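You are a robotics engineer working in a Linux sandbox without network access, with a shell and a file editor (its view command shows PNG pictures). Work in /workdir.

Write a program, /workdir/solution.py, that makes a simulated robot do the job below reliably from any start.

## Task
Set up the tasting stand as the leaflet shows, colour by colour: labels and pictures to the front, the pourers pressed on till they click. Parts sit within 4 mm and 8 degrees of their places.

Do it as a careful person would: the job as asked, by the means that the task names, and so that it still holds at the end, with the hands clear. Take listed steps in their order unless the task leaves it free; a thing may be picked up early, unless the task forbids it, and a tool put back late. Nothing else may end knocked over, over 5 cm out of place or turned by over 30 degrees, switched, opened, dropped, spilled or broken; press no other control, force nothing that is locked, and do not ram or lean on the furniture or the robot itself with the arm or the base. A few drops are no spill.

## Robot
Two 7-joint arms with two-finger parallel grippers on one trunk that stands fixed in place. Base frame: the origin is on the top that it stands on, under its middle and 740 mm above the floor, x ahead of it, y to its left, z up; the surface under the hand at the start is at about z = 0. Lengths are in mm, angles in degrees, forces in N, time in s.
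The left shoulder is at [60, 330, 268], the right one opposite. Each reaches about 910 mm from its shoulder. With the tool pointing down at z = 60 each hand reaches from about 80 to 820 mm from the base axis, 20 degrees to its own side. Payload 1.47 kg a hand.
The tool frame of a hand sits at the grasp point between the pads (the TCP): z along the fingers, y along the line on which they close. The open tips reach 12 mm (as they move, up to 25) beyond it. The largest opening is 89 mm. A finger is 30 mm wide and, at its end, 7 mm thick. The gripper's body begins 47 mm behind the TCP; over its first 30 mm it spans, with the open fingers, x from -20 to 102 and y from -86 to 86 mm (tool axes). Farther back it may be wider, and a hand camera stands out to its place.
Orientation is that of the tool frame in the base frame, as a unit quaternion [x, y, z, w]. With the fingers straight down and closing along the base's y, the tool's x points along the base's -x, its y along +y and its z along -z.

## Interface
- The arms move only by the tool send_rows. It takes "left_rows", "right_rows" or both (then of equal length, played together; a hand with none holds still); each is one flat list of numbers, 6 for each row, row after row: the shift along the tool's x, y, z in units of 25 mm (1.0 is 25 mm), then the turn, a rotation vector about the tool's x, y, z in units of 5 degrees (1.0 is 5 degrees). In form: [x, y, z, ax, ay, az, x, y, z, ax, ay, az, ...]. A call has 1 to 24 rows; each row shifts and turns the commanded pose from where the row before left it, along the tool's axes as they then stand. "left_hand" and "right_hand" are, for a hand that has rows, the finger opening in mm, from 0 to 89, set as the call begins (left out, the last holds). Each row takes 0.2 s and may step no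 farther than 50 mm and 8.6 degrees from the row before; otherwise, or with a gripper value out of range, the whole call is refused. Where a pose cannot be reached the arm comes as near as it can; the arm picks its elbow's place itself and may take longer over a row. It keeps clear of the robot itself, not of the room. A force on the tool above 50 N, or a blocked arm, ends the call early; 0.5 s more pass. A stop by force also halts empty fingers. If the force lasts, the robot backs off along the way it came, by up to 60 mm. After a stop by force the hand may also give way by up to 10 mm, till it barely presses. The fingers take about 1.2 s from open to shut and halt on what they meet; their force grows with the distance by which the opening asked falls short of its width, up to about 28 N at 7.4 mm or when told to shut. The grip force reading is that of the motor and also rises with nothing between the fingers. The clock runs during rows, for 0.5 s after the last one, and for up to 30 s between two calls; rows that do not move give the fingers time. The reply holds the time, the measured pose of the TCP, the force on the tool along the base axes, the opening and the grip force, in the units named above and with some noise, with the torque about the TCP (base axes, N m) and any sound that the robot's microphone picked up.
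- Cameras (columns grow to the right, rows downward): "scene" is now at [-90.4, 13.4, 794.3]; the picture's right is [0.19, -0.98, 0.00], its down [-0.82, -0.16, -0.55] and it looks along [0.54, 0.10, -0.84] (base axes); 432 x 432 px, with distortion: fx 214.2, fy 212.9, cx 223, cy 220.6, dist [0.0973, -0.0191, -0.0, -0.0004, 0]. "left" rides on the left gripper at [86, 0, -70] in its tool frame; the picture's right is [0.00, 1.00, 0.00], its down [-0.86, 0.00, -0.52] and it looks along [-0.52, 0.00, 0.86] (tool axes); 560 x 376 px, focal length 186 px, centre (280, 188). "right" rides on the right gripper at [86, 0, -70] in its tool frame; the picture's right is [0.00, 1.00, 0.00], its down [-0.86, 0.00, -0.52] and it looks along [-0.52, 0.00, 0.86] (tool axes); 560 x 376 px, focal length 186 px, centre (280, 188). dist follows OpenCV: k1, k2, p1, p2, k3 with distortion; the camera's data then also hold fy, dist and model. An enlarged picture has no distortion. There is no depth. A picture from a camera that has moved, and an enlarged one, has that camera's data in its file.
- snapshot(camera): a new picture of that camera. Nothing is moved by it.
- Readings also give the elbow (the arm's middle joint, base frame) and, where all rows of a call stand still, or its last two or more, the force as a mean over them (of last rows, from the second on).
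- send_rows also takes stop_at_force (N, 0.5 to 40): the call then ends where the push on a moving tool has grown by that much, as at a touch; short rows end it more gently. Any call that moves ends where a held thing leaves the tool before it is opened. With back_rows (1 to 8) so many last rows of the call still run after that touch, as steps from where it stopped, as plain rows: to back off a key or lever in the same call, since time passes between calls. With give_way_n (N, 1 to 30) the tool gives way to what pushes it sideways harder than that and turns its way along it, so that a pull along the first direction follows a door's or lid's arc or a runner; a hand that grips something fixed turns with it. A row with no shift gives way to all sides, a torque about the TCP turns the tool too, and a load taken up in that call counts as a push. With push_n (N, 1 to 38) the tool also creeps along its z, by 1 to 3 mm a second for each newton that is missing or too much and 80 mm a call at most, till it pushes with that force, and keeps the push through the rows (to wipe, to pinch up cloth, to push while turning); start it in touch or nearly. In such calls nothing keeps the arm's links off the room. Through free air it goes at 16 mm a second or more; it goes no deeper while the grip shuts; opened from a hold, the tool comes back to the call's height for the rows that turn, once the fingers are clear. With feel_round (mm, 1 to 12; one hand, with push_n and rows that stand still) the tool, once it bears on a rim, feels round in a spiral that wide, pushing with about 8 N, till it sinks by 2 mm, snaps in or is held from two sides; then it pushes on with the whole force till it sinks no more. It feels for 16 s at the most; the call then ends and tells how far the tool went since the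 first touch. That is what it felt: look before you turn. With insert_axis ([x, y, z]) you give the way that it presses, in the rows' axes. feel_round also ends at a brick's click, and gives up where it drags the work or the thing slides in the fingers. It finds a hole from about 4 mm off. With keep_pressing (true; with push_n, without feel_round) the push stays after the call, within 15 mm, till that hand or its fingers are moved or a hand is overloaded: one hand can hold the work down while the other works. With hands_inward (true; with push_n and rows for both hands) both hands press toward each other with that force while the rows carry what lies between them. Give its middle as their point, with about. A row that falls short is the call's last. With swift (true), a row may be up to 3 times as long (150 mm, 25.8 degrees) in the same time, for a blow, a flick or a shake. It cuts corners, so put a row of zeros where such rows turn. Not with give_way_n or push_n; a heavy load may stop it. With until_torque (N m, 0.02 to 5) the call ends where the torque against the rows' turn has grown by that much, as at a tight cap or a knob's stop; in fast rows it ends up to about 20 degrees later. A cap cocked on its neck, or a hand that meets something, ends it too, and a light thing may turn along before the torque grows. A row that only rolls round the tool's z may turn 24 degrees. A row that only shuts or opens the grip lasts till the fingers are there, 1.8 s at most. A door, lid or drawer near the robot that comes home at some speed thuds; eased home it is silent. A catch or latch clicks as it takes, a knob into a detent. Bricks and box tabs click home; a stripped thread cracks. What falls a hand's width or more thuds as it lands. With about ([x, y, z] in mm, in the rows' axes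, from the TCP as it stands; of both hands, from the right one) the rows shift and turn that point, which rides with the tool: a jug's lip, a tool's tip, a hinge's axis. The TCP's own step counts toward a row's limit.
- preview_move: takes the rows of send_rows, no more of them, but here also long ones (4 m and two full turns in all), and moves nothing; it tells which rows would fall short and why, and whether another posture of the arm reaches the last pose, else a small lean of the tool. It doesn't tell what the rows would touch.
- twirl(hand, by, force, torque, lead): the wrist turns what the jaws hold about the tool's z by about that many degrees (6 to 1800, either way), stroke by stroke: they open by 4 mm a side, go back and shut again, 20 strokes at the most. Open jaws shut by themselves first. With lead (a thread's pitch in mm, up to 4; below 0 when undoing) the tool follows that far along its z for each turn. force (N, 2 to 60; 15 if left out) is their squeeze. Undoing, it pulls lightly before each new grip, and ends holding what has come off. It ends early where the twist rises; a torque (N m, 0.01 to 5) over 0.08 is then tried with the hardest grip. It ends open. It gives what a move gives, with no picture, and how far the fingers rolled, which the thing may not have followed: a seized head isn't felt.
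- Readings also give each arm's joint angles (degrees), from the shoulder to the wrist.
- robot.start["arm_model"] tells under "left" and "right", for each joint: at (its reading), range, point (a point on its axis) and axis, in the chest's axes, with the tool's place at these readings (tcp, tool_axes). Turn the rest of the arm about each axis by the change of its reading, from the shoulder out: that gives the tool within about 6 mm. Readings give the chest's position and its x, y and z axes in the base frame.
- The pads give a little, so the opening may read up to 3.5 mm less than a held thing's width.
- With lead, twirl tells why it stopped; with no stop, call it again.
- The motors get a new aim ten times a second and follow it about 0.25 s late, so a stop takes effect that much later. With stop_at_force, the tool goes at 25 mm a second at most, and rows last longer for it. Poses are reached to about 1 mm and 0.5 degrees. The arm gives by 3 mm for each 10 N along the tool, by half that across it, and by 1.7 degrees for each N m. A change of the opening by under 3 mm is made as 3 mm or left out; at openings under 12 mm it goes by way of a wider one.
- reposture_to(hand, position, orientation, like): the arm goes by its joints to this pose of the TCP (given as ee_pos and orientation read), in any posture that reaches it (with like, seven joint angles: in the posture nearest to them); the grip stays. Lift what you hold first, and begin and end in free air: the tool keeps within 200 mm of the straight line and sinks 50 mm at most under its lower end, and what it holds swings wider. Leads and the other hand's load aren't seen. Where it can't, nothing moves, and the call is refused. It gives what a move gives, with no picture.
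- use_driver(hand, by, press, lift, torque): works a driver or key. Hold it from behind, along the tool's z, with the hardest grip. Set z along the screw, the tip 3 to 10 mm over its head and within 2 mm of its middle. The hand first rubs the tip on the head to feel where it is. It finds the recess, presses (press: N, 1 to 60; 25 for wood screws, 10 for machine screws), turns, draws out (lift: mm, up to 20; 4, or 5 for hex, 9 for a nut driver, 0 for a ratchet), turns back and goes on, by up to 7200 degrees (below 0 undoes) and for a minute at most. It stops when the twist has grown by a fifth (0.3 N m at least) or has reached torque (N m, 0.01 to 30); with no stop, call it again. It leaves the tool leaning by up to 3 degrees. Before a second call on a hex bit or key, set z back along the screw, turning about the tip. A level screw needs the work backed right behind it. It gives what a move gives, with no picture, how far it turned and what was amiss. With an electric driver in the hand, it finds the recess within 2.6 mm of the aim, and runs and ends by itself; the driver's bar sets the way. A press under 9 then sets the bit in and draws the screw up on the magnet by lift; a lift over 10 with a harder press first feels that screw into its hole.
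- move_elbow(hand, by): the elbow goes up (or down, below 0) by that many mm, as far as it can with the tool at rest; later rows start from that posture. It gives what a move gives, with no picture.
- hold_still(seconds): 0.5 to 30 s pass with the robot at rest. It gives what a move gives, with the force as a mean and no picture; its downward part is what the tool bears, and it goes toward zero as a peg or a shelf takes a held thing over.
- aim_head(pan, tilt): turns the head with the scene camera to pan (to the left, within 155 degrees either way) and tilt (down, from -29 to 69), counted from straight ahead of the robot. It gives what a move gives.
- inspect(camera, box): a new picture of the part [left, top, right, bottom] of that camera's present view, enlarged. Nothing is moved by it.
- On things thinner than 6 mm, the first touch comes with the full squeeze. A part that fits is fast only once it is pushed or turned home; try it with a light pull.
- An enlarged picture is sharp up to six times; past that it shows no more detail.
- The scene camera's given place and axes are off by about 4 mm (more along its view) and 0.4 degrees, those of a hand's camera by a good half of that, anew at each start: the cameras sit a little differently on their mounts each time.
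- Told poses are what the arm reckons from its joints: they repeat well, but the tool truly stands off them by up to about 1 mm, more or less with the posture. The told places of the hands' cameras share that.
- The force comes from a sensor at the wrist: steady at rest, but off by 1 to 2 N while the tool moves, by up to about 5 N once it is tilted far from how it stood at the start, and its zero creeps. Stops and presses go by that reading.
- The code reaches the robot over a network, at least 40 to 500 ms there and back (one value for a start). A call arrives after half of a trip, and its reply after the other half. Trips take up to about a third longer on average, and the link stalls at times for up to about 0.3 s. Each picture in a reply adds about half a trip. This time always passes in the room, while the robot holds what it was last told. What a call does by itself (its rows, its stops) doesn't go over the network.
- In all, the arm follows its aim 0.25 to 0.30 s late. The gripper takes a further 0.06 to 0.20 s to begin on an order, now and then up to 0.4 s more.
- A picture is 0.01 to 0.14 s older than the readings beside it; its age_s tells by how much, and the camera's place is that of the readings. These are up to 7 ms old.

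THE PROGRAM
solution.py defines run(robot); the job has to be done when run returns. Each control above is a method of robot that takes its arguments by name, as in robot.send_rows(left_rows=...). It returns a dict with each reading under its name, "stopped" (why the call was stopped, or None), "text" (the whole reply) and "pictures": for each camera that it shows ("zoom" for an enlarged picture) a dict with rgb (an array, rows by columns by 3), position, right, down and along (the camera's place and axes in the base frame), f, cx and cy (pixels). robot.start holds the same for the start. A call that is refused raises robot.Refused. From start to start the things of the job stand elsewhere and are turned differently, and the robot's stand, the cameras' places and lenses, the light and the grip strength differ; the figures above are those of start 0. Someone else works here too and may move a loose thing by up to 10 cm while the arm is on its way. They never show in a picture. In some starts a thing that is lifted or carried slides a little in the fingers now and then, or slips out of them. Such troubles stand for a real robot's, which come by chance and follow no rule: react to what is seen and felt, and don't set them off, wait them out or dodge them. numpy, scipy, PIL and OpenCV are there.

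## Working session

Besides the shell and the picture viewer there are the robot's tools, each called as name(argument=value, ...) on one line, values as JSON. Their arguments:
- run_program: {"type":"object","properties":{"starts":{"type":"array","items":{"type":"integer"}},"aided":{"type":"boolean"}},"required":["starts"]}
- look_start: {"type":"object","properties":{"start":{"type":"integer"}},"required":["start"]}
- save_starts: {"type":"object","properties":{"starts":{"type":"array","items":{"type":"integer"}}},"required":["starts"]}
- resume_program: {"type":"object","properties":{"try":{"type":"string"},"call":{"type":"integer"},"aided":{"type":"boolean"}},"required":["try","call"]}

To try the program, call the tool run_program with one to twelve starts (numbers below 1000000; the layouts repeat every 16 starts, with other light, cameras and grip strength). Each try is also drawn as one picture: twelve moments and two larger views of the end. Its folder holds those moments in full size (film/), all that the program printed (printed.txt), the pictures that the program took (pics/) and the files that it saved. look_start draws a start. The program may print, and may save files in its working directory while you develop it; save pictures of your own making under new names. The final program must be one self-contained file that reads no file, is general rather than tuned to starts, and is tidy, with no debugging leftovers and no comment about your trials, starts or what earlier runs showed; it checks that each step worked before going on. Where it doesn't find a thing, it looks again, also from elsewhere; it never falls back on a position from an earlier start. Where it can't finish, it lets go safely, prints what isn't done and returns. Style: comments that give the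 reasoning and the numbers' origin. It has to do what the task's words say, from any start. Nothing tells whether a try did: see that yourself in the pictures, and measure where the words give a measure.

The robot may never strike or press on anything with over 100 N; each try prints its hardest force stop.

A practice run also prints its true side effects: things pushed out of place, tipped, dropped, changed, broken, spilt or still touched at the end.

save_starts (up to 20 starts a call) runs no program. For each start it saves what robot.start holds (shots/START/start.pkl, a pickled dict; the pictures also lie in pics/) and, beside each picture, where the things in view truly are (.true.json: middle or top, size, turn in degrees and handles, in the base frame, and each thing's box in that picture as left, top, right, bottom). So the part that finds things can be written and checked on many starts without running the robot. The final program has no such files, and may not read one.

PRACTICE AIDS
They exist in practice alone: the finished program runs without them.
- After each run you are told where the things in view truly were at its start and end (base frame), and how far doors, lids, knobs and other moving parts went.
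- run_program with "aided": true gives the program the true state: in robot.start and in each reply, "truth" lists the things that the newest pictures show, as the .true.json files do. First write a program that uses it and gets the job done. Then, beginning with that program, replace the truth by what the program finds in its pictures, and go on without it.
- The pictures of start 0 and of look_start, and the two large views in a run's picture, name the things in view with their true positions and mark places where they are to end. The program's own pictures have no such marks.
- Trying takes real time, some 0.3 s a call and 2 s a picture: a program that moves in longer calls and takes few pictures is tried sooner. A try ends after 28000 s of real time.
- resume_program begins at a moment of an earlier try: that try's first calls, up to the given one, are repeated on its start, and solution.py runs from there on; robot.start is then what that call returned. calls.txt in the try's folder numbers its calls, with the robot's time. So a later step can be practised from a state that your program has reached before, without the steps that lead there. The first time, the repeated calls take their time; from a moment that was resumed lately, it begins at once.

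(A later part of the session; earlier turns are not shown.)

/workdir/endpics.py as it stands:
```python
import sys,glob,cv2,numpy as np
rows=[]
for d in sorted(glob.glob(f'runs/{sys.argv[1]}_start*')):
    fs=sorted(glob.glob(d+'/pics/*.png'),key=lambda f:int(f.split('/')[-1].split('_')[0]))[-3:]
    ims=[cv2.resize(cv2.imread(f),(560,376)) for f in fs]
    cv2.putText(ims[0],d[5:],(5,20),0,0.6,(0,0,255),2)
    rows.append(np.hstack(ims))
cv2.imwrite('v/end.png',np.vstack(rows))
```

View /workdir/v/end.png

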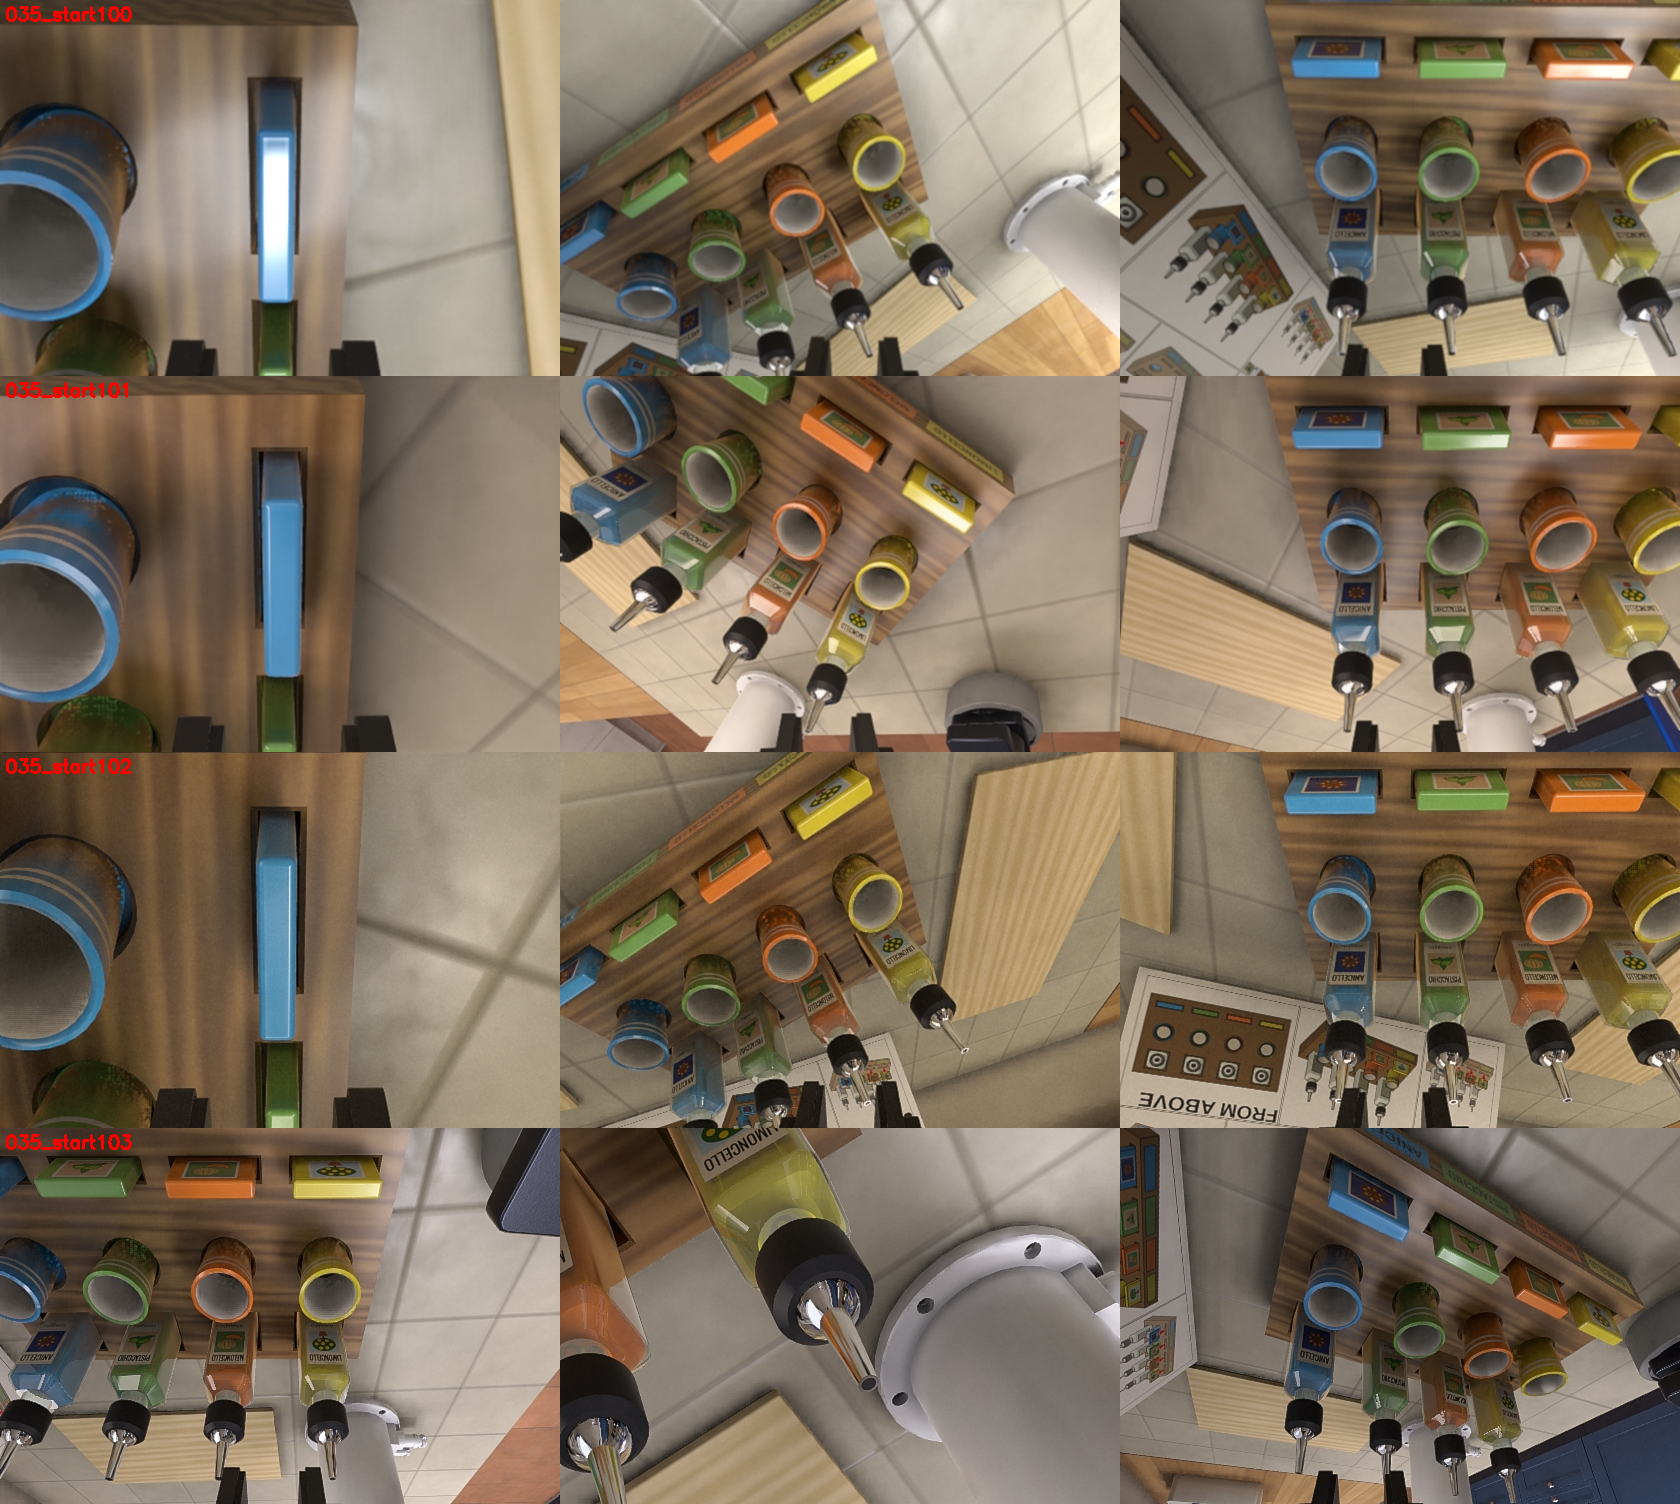

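run_program(starts=[104,105,106,107])

```text
start 104: the program ran to its end; ended at 1081 s after 621 calls; force stops 0; side effects: none; picture: runs/036_start104/film.png
truly, at the start (base frame, mm): tasting stand middle [325.0, 54.0, 19.0], turned -11.0 degrees; yellow sample bottle middle [443.0, 476.0, 72.0], turned -17.0 degrees; yellow liqueur cup middle [307.0, 371.0, 34.0], turned 139.0 degrees; yellow picture tile middle [301.0, -255.0, 30.0], turned -76.0 degrees; orange sample bottle middle [230.0, 556.0, 18.0], turned 94.0 degrees; orange liqueur cup middle [248.0, 305.0, 34.0], turned -93.0 degrees; orange picture tile middle [346.0, -151.0, 30.0], turned -76.0 degrees; green sample bottle middle [373.0, 358.0, 72.0], turned -78.0 degrees; green liqueur cup middle [293.0, 463.0, 34.0], turned -170.0 degrees; green picture tile middle [279.0, -168.0, 30.0], turned -76.0 degrees; blue sample bottle middle [352.0, 463.0, 72.0], turned -55.0 degrees; blue liqueur cup middle [217.0, 390.0, 34.0], turned -26.0 degrees; blue picture tile middle [369.0, -238.0, 30.0], turned -76.0 degrees; black pourer middle [482.0, -116.0, 36.0], turned -76.0 degrees; black pourer middle [504.0, -203.0, 36.0], turned -76.0 degrees; black pourer middle [414.0, -133.0, 36.0], turned -76.0 degrees
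truly, at the end (base frame, mm): tasting stand middle [325.0, 54.0, 19.0], turned -11.0 degrees; yellow sample bottle middle [232.0, 126.0, 77.0], turned -13.0 degrees; yellow liqueur cup middle [222.0, 67.0, 55.0], turned -28.0 degrees; orange sample bottle middle [301.0, 113.0, 77.0], turned -11.0 degrees; orange liqueur cup middle [290.0, 55.0, 55.0], turned 74.0 degrees; orange picture tile middle [280.0, -3.0, 47.0], turned -10.0 degrees; green sample bottle middle [370.0, 100.0, 77.0], turned -10.0 degrees; green liqueur cup middle [359.0, 41.0, 55.0], turned 73.0 degrees; green picture tile middle [348.0, -16.0, 47.0], turned -10.0 degrees; blue sample bottle middle [439.0, 87.0, 77.0], turned -12.0 degrees; blue liqueur cup middle [428.0, 28.0, 55.0], turned -112.0 degrees; blue picture tile middle [417.0, -29.0, 47.0], turned -11.0 degrees; black pourer middle [301.0, 113.0, 153.0], turned 127.0 degrees; black pourer middle [439.0, 87.0, 153.0], turned -139.0 degrees; black pourer middle [232.0, 126.0, 153.0], turned 162.0 degrees; black pourer middle [370.0, 100.0, 153.0], turned -113.0 degrees
the blue cup is not where it was
The tasting stand is set up.

start 105: the program ran to its end; ended at 1294 s after 827 calls; force stops 0; side effects: none; picture: runs/036_start105/film.png
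truly, at the start (base frame, mm): tasting stand middle [372.0, 2.0, 19.0], turned 87.0 degrees; yellow sample bottle middle [684.0, 290.0, 18.0], turned -97.0 degrees; yellow liqueur cup middle [489.0, 376.0, 34.0], turned -9.0 degrees; yellow picture tile middle [164.0, -273.0, 30.0], turned -101.0 degrees; orange sample bottle middle [611.0, 450.0, 18.0], turned -111.0 degrees; orange liqueur cup middle [313.0, 191.0, 18.0], turned 172.0 degrees; orange picture tile middle [249.0, -198.0, 30.0], turned -101.0 degrees; green sample bottle middle [507.0, 306.0, 72.0], turned -46.0 degrees; green liqueur cup middle [424.0, 378.0, 34.0], turned -135.0 degrees; green picture tile middle [181.0, -184.0, 30.0], turned -101.0 degrees; blue sample bottle middle [513.0, 118.0, 18.0], turned -5.0 degrees; blue liqueur cup middle [414.0, 238.0, 34.0], turned -122.0 degrees; blue picture tile middle [232.0, -286.0, 30.0], turned -101.0 degrees; black pourer middle [387.0, -224.0, 36.0], turned -101.0 degrees; black pourer middle [370.0, -312.0, 36.0], turned -101.0 degrees; black pourer middle [303.0, -186.0, 23.0], turned -2.0 degrees
truly, at the end (base frame, mm): tasting stand middle [372.0, 2.0, 19.0], turned 87.0 degrees; yellow sample bottle middle [312.0, -101.0, 77.0], turned 87.0 degrees; yellow liqueur cup middle [373.0, -104.0, 55.0], turned -133.0 degrees; yellow picture tile middle [430.0, -105.0, 47.0], turned 87.0 degrees; orange sample bottle middle [317.0, -29.0, 77.0], turned 86.0 degrees; orange liqueur cup middle [377.0, -33.0, 55.0], turned 88.0 degrees; orange picture tile middle [435.0, -37.0, 47.0], turned 87.0 degrees; green sample bottle middle [320.0, 41.0, 77.0], turned 87.0 degrees; green liqueur cup middle [380.0, 36.0, 55.0], turned 133.0 degrees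; green picture tile middle [438.0, 34.0, 47.0], turned 87.0 degrees; blue sample bottle middle [324.0, 110.0, 77.0], turned 87.0 degrees; blue liqueur cup middle [383.0, 106.0, 55.0], turned -65.0 degrees; blue picture tile middle [442.0, 102.0, 47.0], turned 87.0 degrees; black pourer middle [317.0, -29.0, 153.0], turned -65.0 degrees; black pourer middle [320.0, 41.0, 153.0], turned -36.0 degrees; black pourer middle [324.0, 110.0, 153.0], turned 146.0 degrees
the blue bottle has slipped out of the fingers
The tasting stand is set up.

start 106: the program ran to its end; ended at 1091 s after 738 calls; force stops 0; side effects: none; picture: runs/036_start106/film.png
truly, at the start (base frame, mm): tasting stand middle [331.0, -96.0, 19.0], turned -70.0 degrees; yellow sample bottle middle [136.0, 54.0, 72.0], turned -85.0 degrees; yellow picture tile middle [393.0, -469.0, 30.0], turned -55.0 degrees; orange sample bottle middle [291.0, 258.0, 72.0], turned -2.0 degrees; orange liqueur cup middle [113.0, 118.0, 34.0], turned 164.0 degrees; orange picture tile middle [398.0, -355.0, 30.0], turned -55.0 degrees; green sample bottle middle [242.0, 410.0, 18.0], turned -159.0 degrees; green liqueur cup middle [155.0, 213.0, 34.0], turned -60.0 degrees; green picture tile middle [341.0, -396.0, 30.0], turned -55.0 degrees; blue liqueur cup middle [264.0, 181.0, 34.0], turned 105.0 degrees; blue picture tile middle [450.0, -429.0, 30.0], turned -55.0 degrees; black pourer middle [512.0, -275.0, 36.0], turned -55.0 degrees; black pourer middle [564.0, -348.0, 36.0], turned -55.0 degrees; black pourer middle [452.0, -356.0, 20.0], turned -108.0 degrees; black pourer middle [507.0, -388.0, 36.0], turned -55.0 degrees; leaflet middle [567.0, 20.0, 133.0], turned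 -58.0 degrees
truly, at the end (base frame, mm): tasting stand middle [331.0, -96.0, 19.0], turned -70.0 degrees; yellow sample bottle middle [345.0, 22.0, 77.0], turned -70.0 degrees; yellow liqueur cup middle [288.0, 0.0, 55.0], turned -169.0 degrees; yellow picture tile middle [234.0, -20.0, 47.0], turned -70.0 degrees; orange sample bottle middle [371.0, -44.0, 77.0], turned -71.0 degrees; orange liqueur cup middle [313.0, -66.0, 55.0], turned 143.0 degrees; orange picture tile middle [258.0, -86.0, 47.0], turned -69.0 degrees; green sample bottle middle [395.0, -111.0, 77.0], turned -71.0 degrees; green liqueur cup middle [337.0, -130.0, 55.0], turned -180.0 degrees; green picture tile middle [282.0, -152.0, 47.0], turned -69.0 degrees; blue sample bottle middle [418.0, -174.0, 77.0], turned -70.0 degrees; blue liqueur cup middle [362.0, -197.0, 55.0], turned 180.0 degrees; blue picture tile middle [308.0, -217.0, 47.0], turned -69.0 degrees; black pourer middle [371.0, -44.0, 153.0], turned -43.0 degrees; black pourer middle [345.0, 22.0, 153.0], turned 37.0 degrees; black pourer middle [418.0, -174.0, 153.0], turned 148.0 degrees
The tasting stand is set up.

start 107: the program ran to its end; ended at 1149 s after 644 calls; force stops 0; side effects: none; picture: runs/036_start107/film.png
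truly, at the start (base frame, mm): tasting stand middle [343.0, 45.0, 19.0], turned -104.0 degrees; yellow sample bottle middle [404.0, 386.0, 72.0], turned -89.0 degrees; yellow liqueur cup middle [460.0, 366.0, 34.0], turned -94.0 degrees; yellow picture tile middle [189.0, -298.0, 30.0], turned -85.0 degrees; orange sample bottle middle [493.0, 536.0, 18.0], turned 89.0 degrees; orange liqueur cup middle [205.0, 311.0, 34.0], turned -56.0 degrees; orange picture tile middle [251.0, -202.0, 30.0], turned -85.0 degrees; green sample bottle middle [379.0, 274.0, 72.0], turned -18.0 degrees; green liqueur cup middle [303.0, 389.0, 34.0], turned -87.0 degrees; green picture tile middle [181.0, -209.0, 30.0], turned -85.0 degrees; blue sample bottle middle [448.0, 306.0, 72.0], turned -87.0 degrees; blue picture tile middle [259.0, -292.0, 30.0], turned -85.0 degrees; black pourer middle [390.0, -190.0, 36.0], turned -85.0 degrees; black pourer middle [399.0, -279.0, 36.0], turned -85.0 degrees; black pourer middle [321.0, -196.0, 36.0], turned -85.0 degrees; black pourer middle [329.0, -286.0, 36.0], turned -85.0 degrees
truly, at the end (base frame, mm): tasting stand middle [343.0, 45.0, 19.0], turned -104.0 degrees; yellow sample bottle middle [422.0, 133.0, 77.0], turned -105.0 degrees; yellow liqueur cup middle [361.0, 147.0, 55.0], turned 43.0 degrees; yellow picture tile middle [306.0, 162.0, 47.0], turned -104.0 degrees; orange sample bottle middle [403.0, 65.0, 77.0], turned -104.0 degrees; orange liqueur cup middle [345.0, 80.0, 55.0], turned -173.0 degrees; orange picture tile middle [289.0, 94.0, 47.0], turned -104.0 degrees; green sample bottle middle [388.0, -3.0, 77.0], turned -105.0 degrees; green liqueur cup middle [328.0, 13.0, 55.0], turned 134.0 degrees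; green picture tile middle [272.0, 27.0, 47.0], turned -104.0 degrees; blue sample bottle middle [370.0, -71.0, 77.0], turned -105.0 degrees; blue liqueur cup middle [311.0, -53.0, 55.0], turned 3.0 degrees; blue picture tile middle [255.0, -41.0, 47.0], turned -103.0 degrees; black pourer middle [403.0, 65.0, 153.0], turned -54.0 degrees; black pourer middle [370.0, -71.0, 153.0], turned -151.0 degrees; black pourer middle [388.0, -3.0, 153.0], turned 12.0 degrees
The tasting stand is set up.
```

```bash
cd /workdir && python endpics.py 036; cat runs/036_start105/printed.txt; grep -n -i "thud\|heard" runs/036_start105/calls.txt | head; head -5 runs/036_start105/calls.txt
```

```text
the blue bottle has slipped out of the fingers
The tasting stand is set up.
1 1.6 s reposture_to
2 2.5 s reposture_to
3 3.5 s reposture_to
4 4.4 s reposture_to
5 4.5 s snapshot
```

View /workdir/v/end.png

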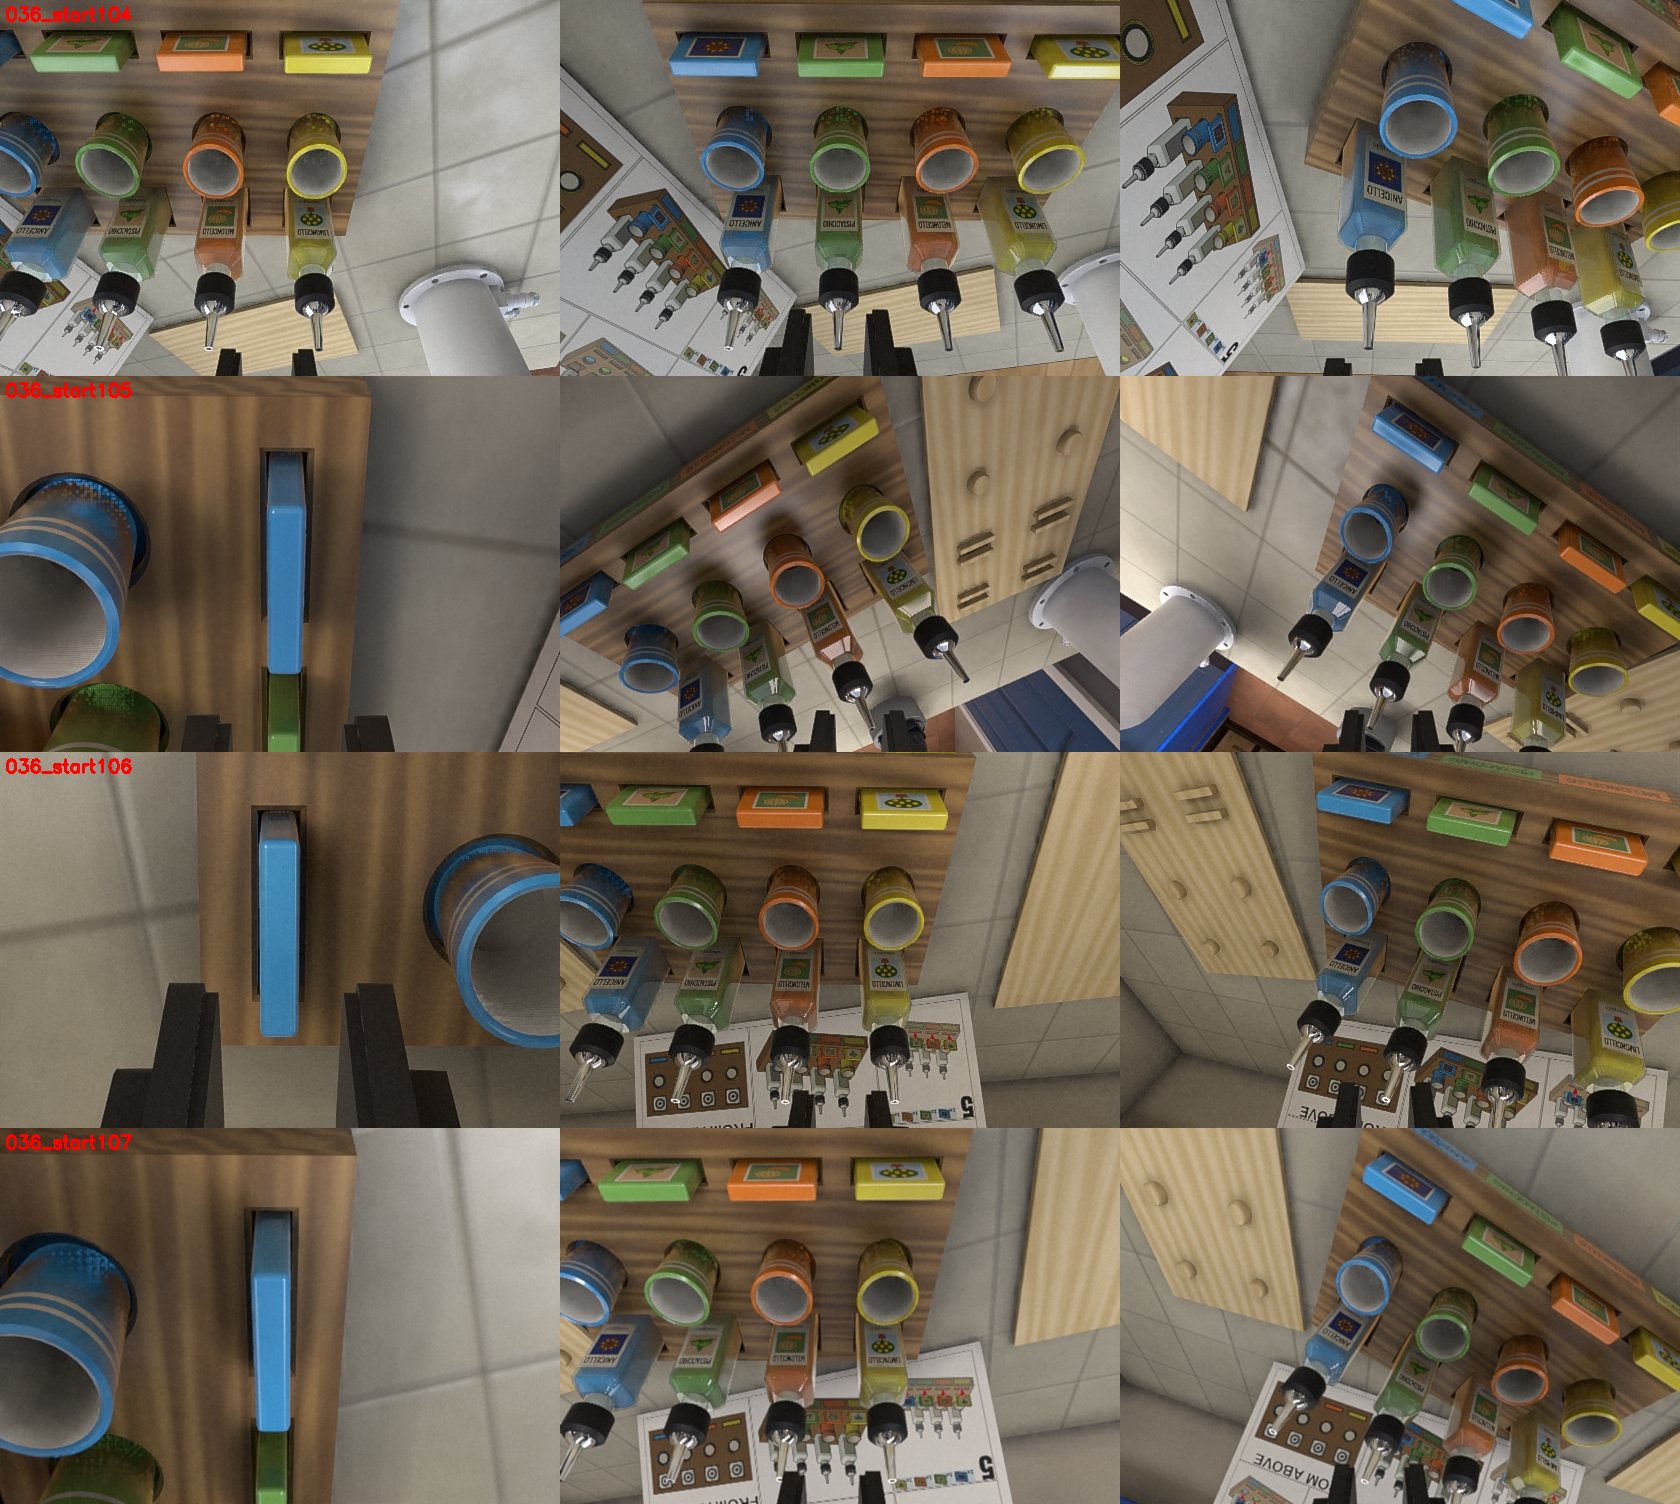

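run_program(starts=[108,109,110,111])

```text
start 108: the program ran to its end; ended at 1182 s after 639 calls; force stops 0; side effects: none; picture: runs/037_start108/film.png
truly, at the start (base frame, mm): tasting stand middle [324.0, 76.0, 19.0], turned -71.0 degrees; yellow sample bottle middle [435.0, 430.0, 72.0], turned 178.0 degrees; yellow liqueur cup middle [380.0, 356.0, 34.0], turned 126.0 degrees; yellow picture tile middle [214.0, -245.0, 30.0], turned -95.0 degrees; orange sample bottle middle [515.0, 423.0, 72.0], turned -92.0 degrees; orange liqueur cup middle [222.0, 267.0, 18.0], turned 128.0 degrees; orange picture tile middle [292.0, -162.0, 30.0], turned -95.0 degrees; green sample bottle middle [403.0, 206.0, 18.0], turned -94.0 degrees; green liqueur cup middle [400.0, 520.0, 18.0], turned 166.0 degrees; green picture tile middle [222.0, -156.0, 30.0], turned -95.0 degrees; blue sample bottle middle [445.0, 559.0, 18.0], turned 95.0 degrees; blue liqueur cup middle [306.0, 451.0, 34.0], turned -29.0 degrees; blue picture tile middle [284.0, -252.0, 30.0], turned -95.0 degrees; black pourer middle [431.0, -175.0, 36.0], turned -95.0 degrees; black pourer middle [423.0, -264.0, 36.0], turned -95.0 degrees; black pourer middle [362.0, -168.0, 36.0], turned -95.0 degrees
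truly, at the end (base frame, mm): tasting stand middle [324.0, 76.0, 19.0], turned -71.0 degrees; yellow sample bottle middle [339.0, 192.0, 77.0], turned -70.0 degrees; yellow liqueur cup middle [283.0, 173.0, 55.0], turned 139.0 degrees; yellow picture tile middle [228.0, 152.0, 47.0], turned -70.0 degrees; orange sample bottle middle [364.0, 127.0, 77.0], turned -71.0 degrees; orange liqueur cup middle [307.0, 107.0, 55.0], turned -26.0 degrees; orange picture tile middle [252.0, 87.0, 47.0], turned -71.0 degrees; green sample bottle middle [387.0, 62.0, 77.0], turned -70.0 degrees; green liqueur cup middle [330.0, 41.0, 55.0], turned 102.0 degrees; green picture tile middle [275.0, 21.0, 47.0], turned -71.0 degrees; blue sample bottle middle [411.0, -5.0, 77.0], turned -72.0 degrees; blue liqueur cup middle [354.0, -25.0, 55.0], turned 61.0 degrees; blue picture tile middle [299.0, -46.0, 47.0], turned -71.0 degrees; black pourer middle [411.0, -5.0, 153.0], turned -179.0 degrees; black pourer middle [339.0, 192.0, 153.0], turned 85.0 degrees; black pourer middle [364.0, 127.0, 153.0], turned -52.0 degrees
The tasting stand is set up.

start 109: the program ran to its end; ended at 1053 s after 647 calls; force stops 0; side effects: none; picture: runs/037_start109/film.png
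truly, at the start (base frame, mm): tasting stand middle [320.0, 105.0, 19.0], turned 103.0 degrees; yellow liqueur cup middle [363.0, 570.0, 18.0], turned -149.0 degrees; yellow picture tile middle [218.0, -271.0, 30.0], turned -74.0 degrees; orange sample bottle middle [526.0, 446.0, 18.0], turned -97.0 degrees; orange liqueur cup middle [278.0, 334.0, 34.0], turned -17.0 degrees; orange picture tile middle [261.0, -166.0, 30.0], turned -74.0 degrees; green sample bottle middle [243.0, 473.0, 72.0], turned -50.0 degrees; green liqueur cup middle [386.0, 365.0, 34.0], turned 22.0 degrees; green picture tile middle [194.0, -184.0, 30.0], turned -74.0 degrees; blue sample bottle middle [248.0, 395.0, 72.0], turned 138.0 degrees; blue picture tile middle [286.0, -252.0, 30.0], turned -74.0 degrees; black pourer middle [396.0, -128.0, 36.0], turned -74.0 degrees; black pourer middle [420.0, -215.0, 36.0], turned -74.0 degrees; black pourer middle [329.0, -147.0, 36.0], turned -74.0 degrees; black pourer middle [353.0, -233.0, 36.0], turned -74.0 degrees; leaflet middle [551.0, 60.0, 133.0], turned -81.0 degrees
truly, at the end (base frame, mm): tasting stand middle [320.0, 105.0, 19.0], turned 103.0 degrees; yellow sample bottle middle [290.0, -9.0, 77.0], turned 103.0 degrees; yellow liqueur cup middle [349.0, 3.0, 55.0], turned -75.0 degrees; yellow picture tile middle [405.0, 17.0, 47.0], turned 102.0 degrees; orange sample bottle middle [274.0, 59.0, 77.0], turned 103.0 degrees; orange liqueur cup middle [335.0, 72.0, 55.0], turned 101.0 degrees; orange picture tile middle [391.0, 86.0, 47.0], turned 103.0 degrees; green sample bottle middle [260.0, 127.0, 77.0], turned 102.0 degrees; green liqueur cup middle [317.0, 140.0, 55.0], turned -68.0 degrees; green picture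 tile middle [374.0, 152.0, 47.0], turned 103.0 degrees; blue sample bottle middle [244.0, 195.0, 77.0], turned 102.0 degrees; blue liqueur cup middle [302.0, 209.0, 55.0], turned 163.0 degrees; blue picture tile middle [360.0, 221.0, 47.0], turned 103.0 degrees; black pourer middle [260.0, 127.0, 153.0], turned -124.0 degrees; black pourer middle [244.0, 195.0, 153.0], turned -139.0 degrees; black pourer middle [290.0, -9.0, 153.0], turned -10.0 degrees
The tasting stand is set up.

start 110: the program ran to its end; ended at 991 s after 632 calls; force stops 0; side effects: none; picture: runs/037_start110/film.png
truly, at the start (base frame, mm): tasting stand middle [297.0, 45.0, 19.0], turned 164.0 degrees; yellow sample bottle middle [295.0, 327.0, 72.0], turned 102.0 degrees; yellow liqueur cup middle [290.0, 252.0, 34.0], turned 37.0 degrees; yellow picture tile middle [296.0, -308.0, 30.0], turned -72.0 degrees; orange sample bottle middle [393.0, 429.0, 72.0], turned -156.0 degrees; orange picture tile middle [335.0, -200.0, 30.0], turned -72.0 degrees; green sample bottle middle [389.0, 178.0, 18.0], turned -74.0 degrees; green picture tile middle [268.0, -222.0, 30.0], turned -72.0 degrees; blue sample bottle middle [387.0, 353.0, 72.0], turned -25.0 degrees; blue picture tile middle [362.0, -286.0, 30.0], turned -72.0 degrees; black pourer middle [468.0, -157.0, 36.0], turned -72.0 degrees; black pourer middle [496.0, -243.0, 36.0], turned -72.0 degrees; black pourer middle [401.0, -179.0, 36.0], turned -72.0 degrees; black pourer middle [429.0, -265.0, 36.0], turned -72.0 degrees; leaflet middle [587.0, 80.0, 133.0], turned -77.0 degrees; pourer board middle [387.0, -231.0, 10.0], turned -72.0 degrees
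truly, at the end (base frame, mm): tasting stand middle [297.0, 45.0, 19.0], turned 164.0 degrees; yellow sample bottle middle [382.0, -36.0, 77.0], turned 162.0 degrees; yellow liqueur cup middle [400.0, 21.0, 55.0], turned 156.0 degrees; orange sample bottle middle [317.0, -16.0, 77.0], turned 163.0 degrees; orange liqueur cup middle [332.0, 42.0, 55.0], turned 13.0 degrees; orange picture tile middle [348.0, 98.0, 47.0], turned 164.0 degrees; green sample bottle middle [248.0, 4.0, 77.0], turned 163.0 degrees; green liqueur cup middle [265.0, 60.0, 55.0], turned -37.0 degrees; green picture tile middle [282.0, 117.0, 47.0], turned 164.0 degrees; blue sample bottle middle [181.0, 23.0, 77.0], turned 163.0 degrees; blue liqueur cup middle [197.0, 81.0, 55.0], turned 61.0 degrees; blue picture tile middle [214.0, 137.0, 47.0], turned 163.0 degrees; black pourer middle [382.0, -36.0, 153.0], turned -32.0 degrees; black pourer middle [248.0, 4.0, 153.0], turned -148.0 degrees; black pourer middle [181.0, 23.0, 153.0], turned 29.0 degrees; black pourer middle [317.0, -16.0, 153.0], turned 124.0 degrees
The tasting stand is set up.

start 111: the program ran to its end; ended at 1301 s after 653 calls; force stops 0; side effects: none; picture: runs/037_start111/film.png
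truly, at the start (base frame, mm): tasting stand middle [358.0, 118.0, 19.0], turned -88.0 degrees; yellow sample bottle middle [434.0, 448.0, 72.0], turned 118.0 degrees; yellow liqueur cup middle [346.0, 367.0, 34.0], turned -88.0 degrees; yellow picture tile middle [241.0, -199.0, 30.0], turned -85.0 degrees; orange sample bottle middle [410.0, 276.0, 53.0], turned -90.0 degrees; orange liqueur cup middle [273.0, 400.0, 34.0], turned -147.0 degrees; orange picture tile middle [303.0, -103.0, 30.0], turned -85.0 degrees; green sample bottle middle [448.0, 589.0, 18.0], turned -174.0 degrees; green liqueur cup middle [329.0, 470.0, 34.0], turned -66.0 degrees; green picture tile middle [234.0, -109.0, 30.0], turned -85.0 degrees; blue sample bottle middle [614.0, 368.0, 18.0], turned -3.0 degrees; blue liqueur cup middle [241.0, 477.0, 34.0], turned 56.0 degrees; blue picture tile middle [311.0, -193.0, 30.0], turned -85.0 degrees; black pourer middle [443.0, -91.0, 36.0], turned -85.0 degrees; black pourer middle [451.0, -181.0, 36.0], turned -85.0 degrees; black pourer middle [373.0, -97.0, 36.0], turned -85.0 degrees
truly, at the end (base frame, mm): tasting stand middle [358.0, 118.0, 19.0], turned -88.0 degrees; yellow sample bottle middle [407.0, 226.0, 77.0], turned -88.0 degrees; yellow liqueur cup middle [348.0, 223.0, 55.0], turned 2.0 degrees; yellow picture tile middle [290.0, 220.0, 47.0], turned -88.0 degrees; orange sample bottle middle [412.0, 155.0, 77.0], turned -88.0 degrees; orange liqueur cup middle [351.0, 153.0, 55.0], turned 13.0 degrees; orange picture tile middle [293.0, 151.0, 47.0], turned -88.0 degrees; green sample bottle middle [413.0, 86.0, 77.0], turned -89.0 degrees; green liqueur cup middle [353.0, 83.0, 55.0], turned 37.0 degrees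; green picture tile middle [294.0, 82.0, 47.0], turned -88.0 degrees; blue sample bottle middle [415.0, 14.0, 77.0], turned -88.0 degrees; blue liqueur cup middle [354.0, 13.0, 55.0], turned -67.0 degrees; blue picture tile middle [296.0, 11.0, 47.0], turned -88.0 degrees; black pourer middle [415.0, 14.0, 153.0], turned -105.0 degrees; black pourer middle [407.0, 226.0, 153.0], turned 151.0 degrees; black pourer middle [413.0, 86.0, 153.0], turned -64.0 degrees
The tasting stand is set up.
```

```bash
cd /workdir && python endpics.py 037
```

```text
(no output)
```

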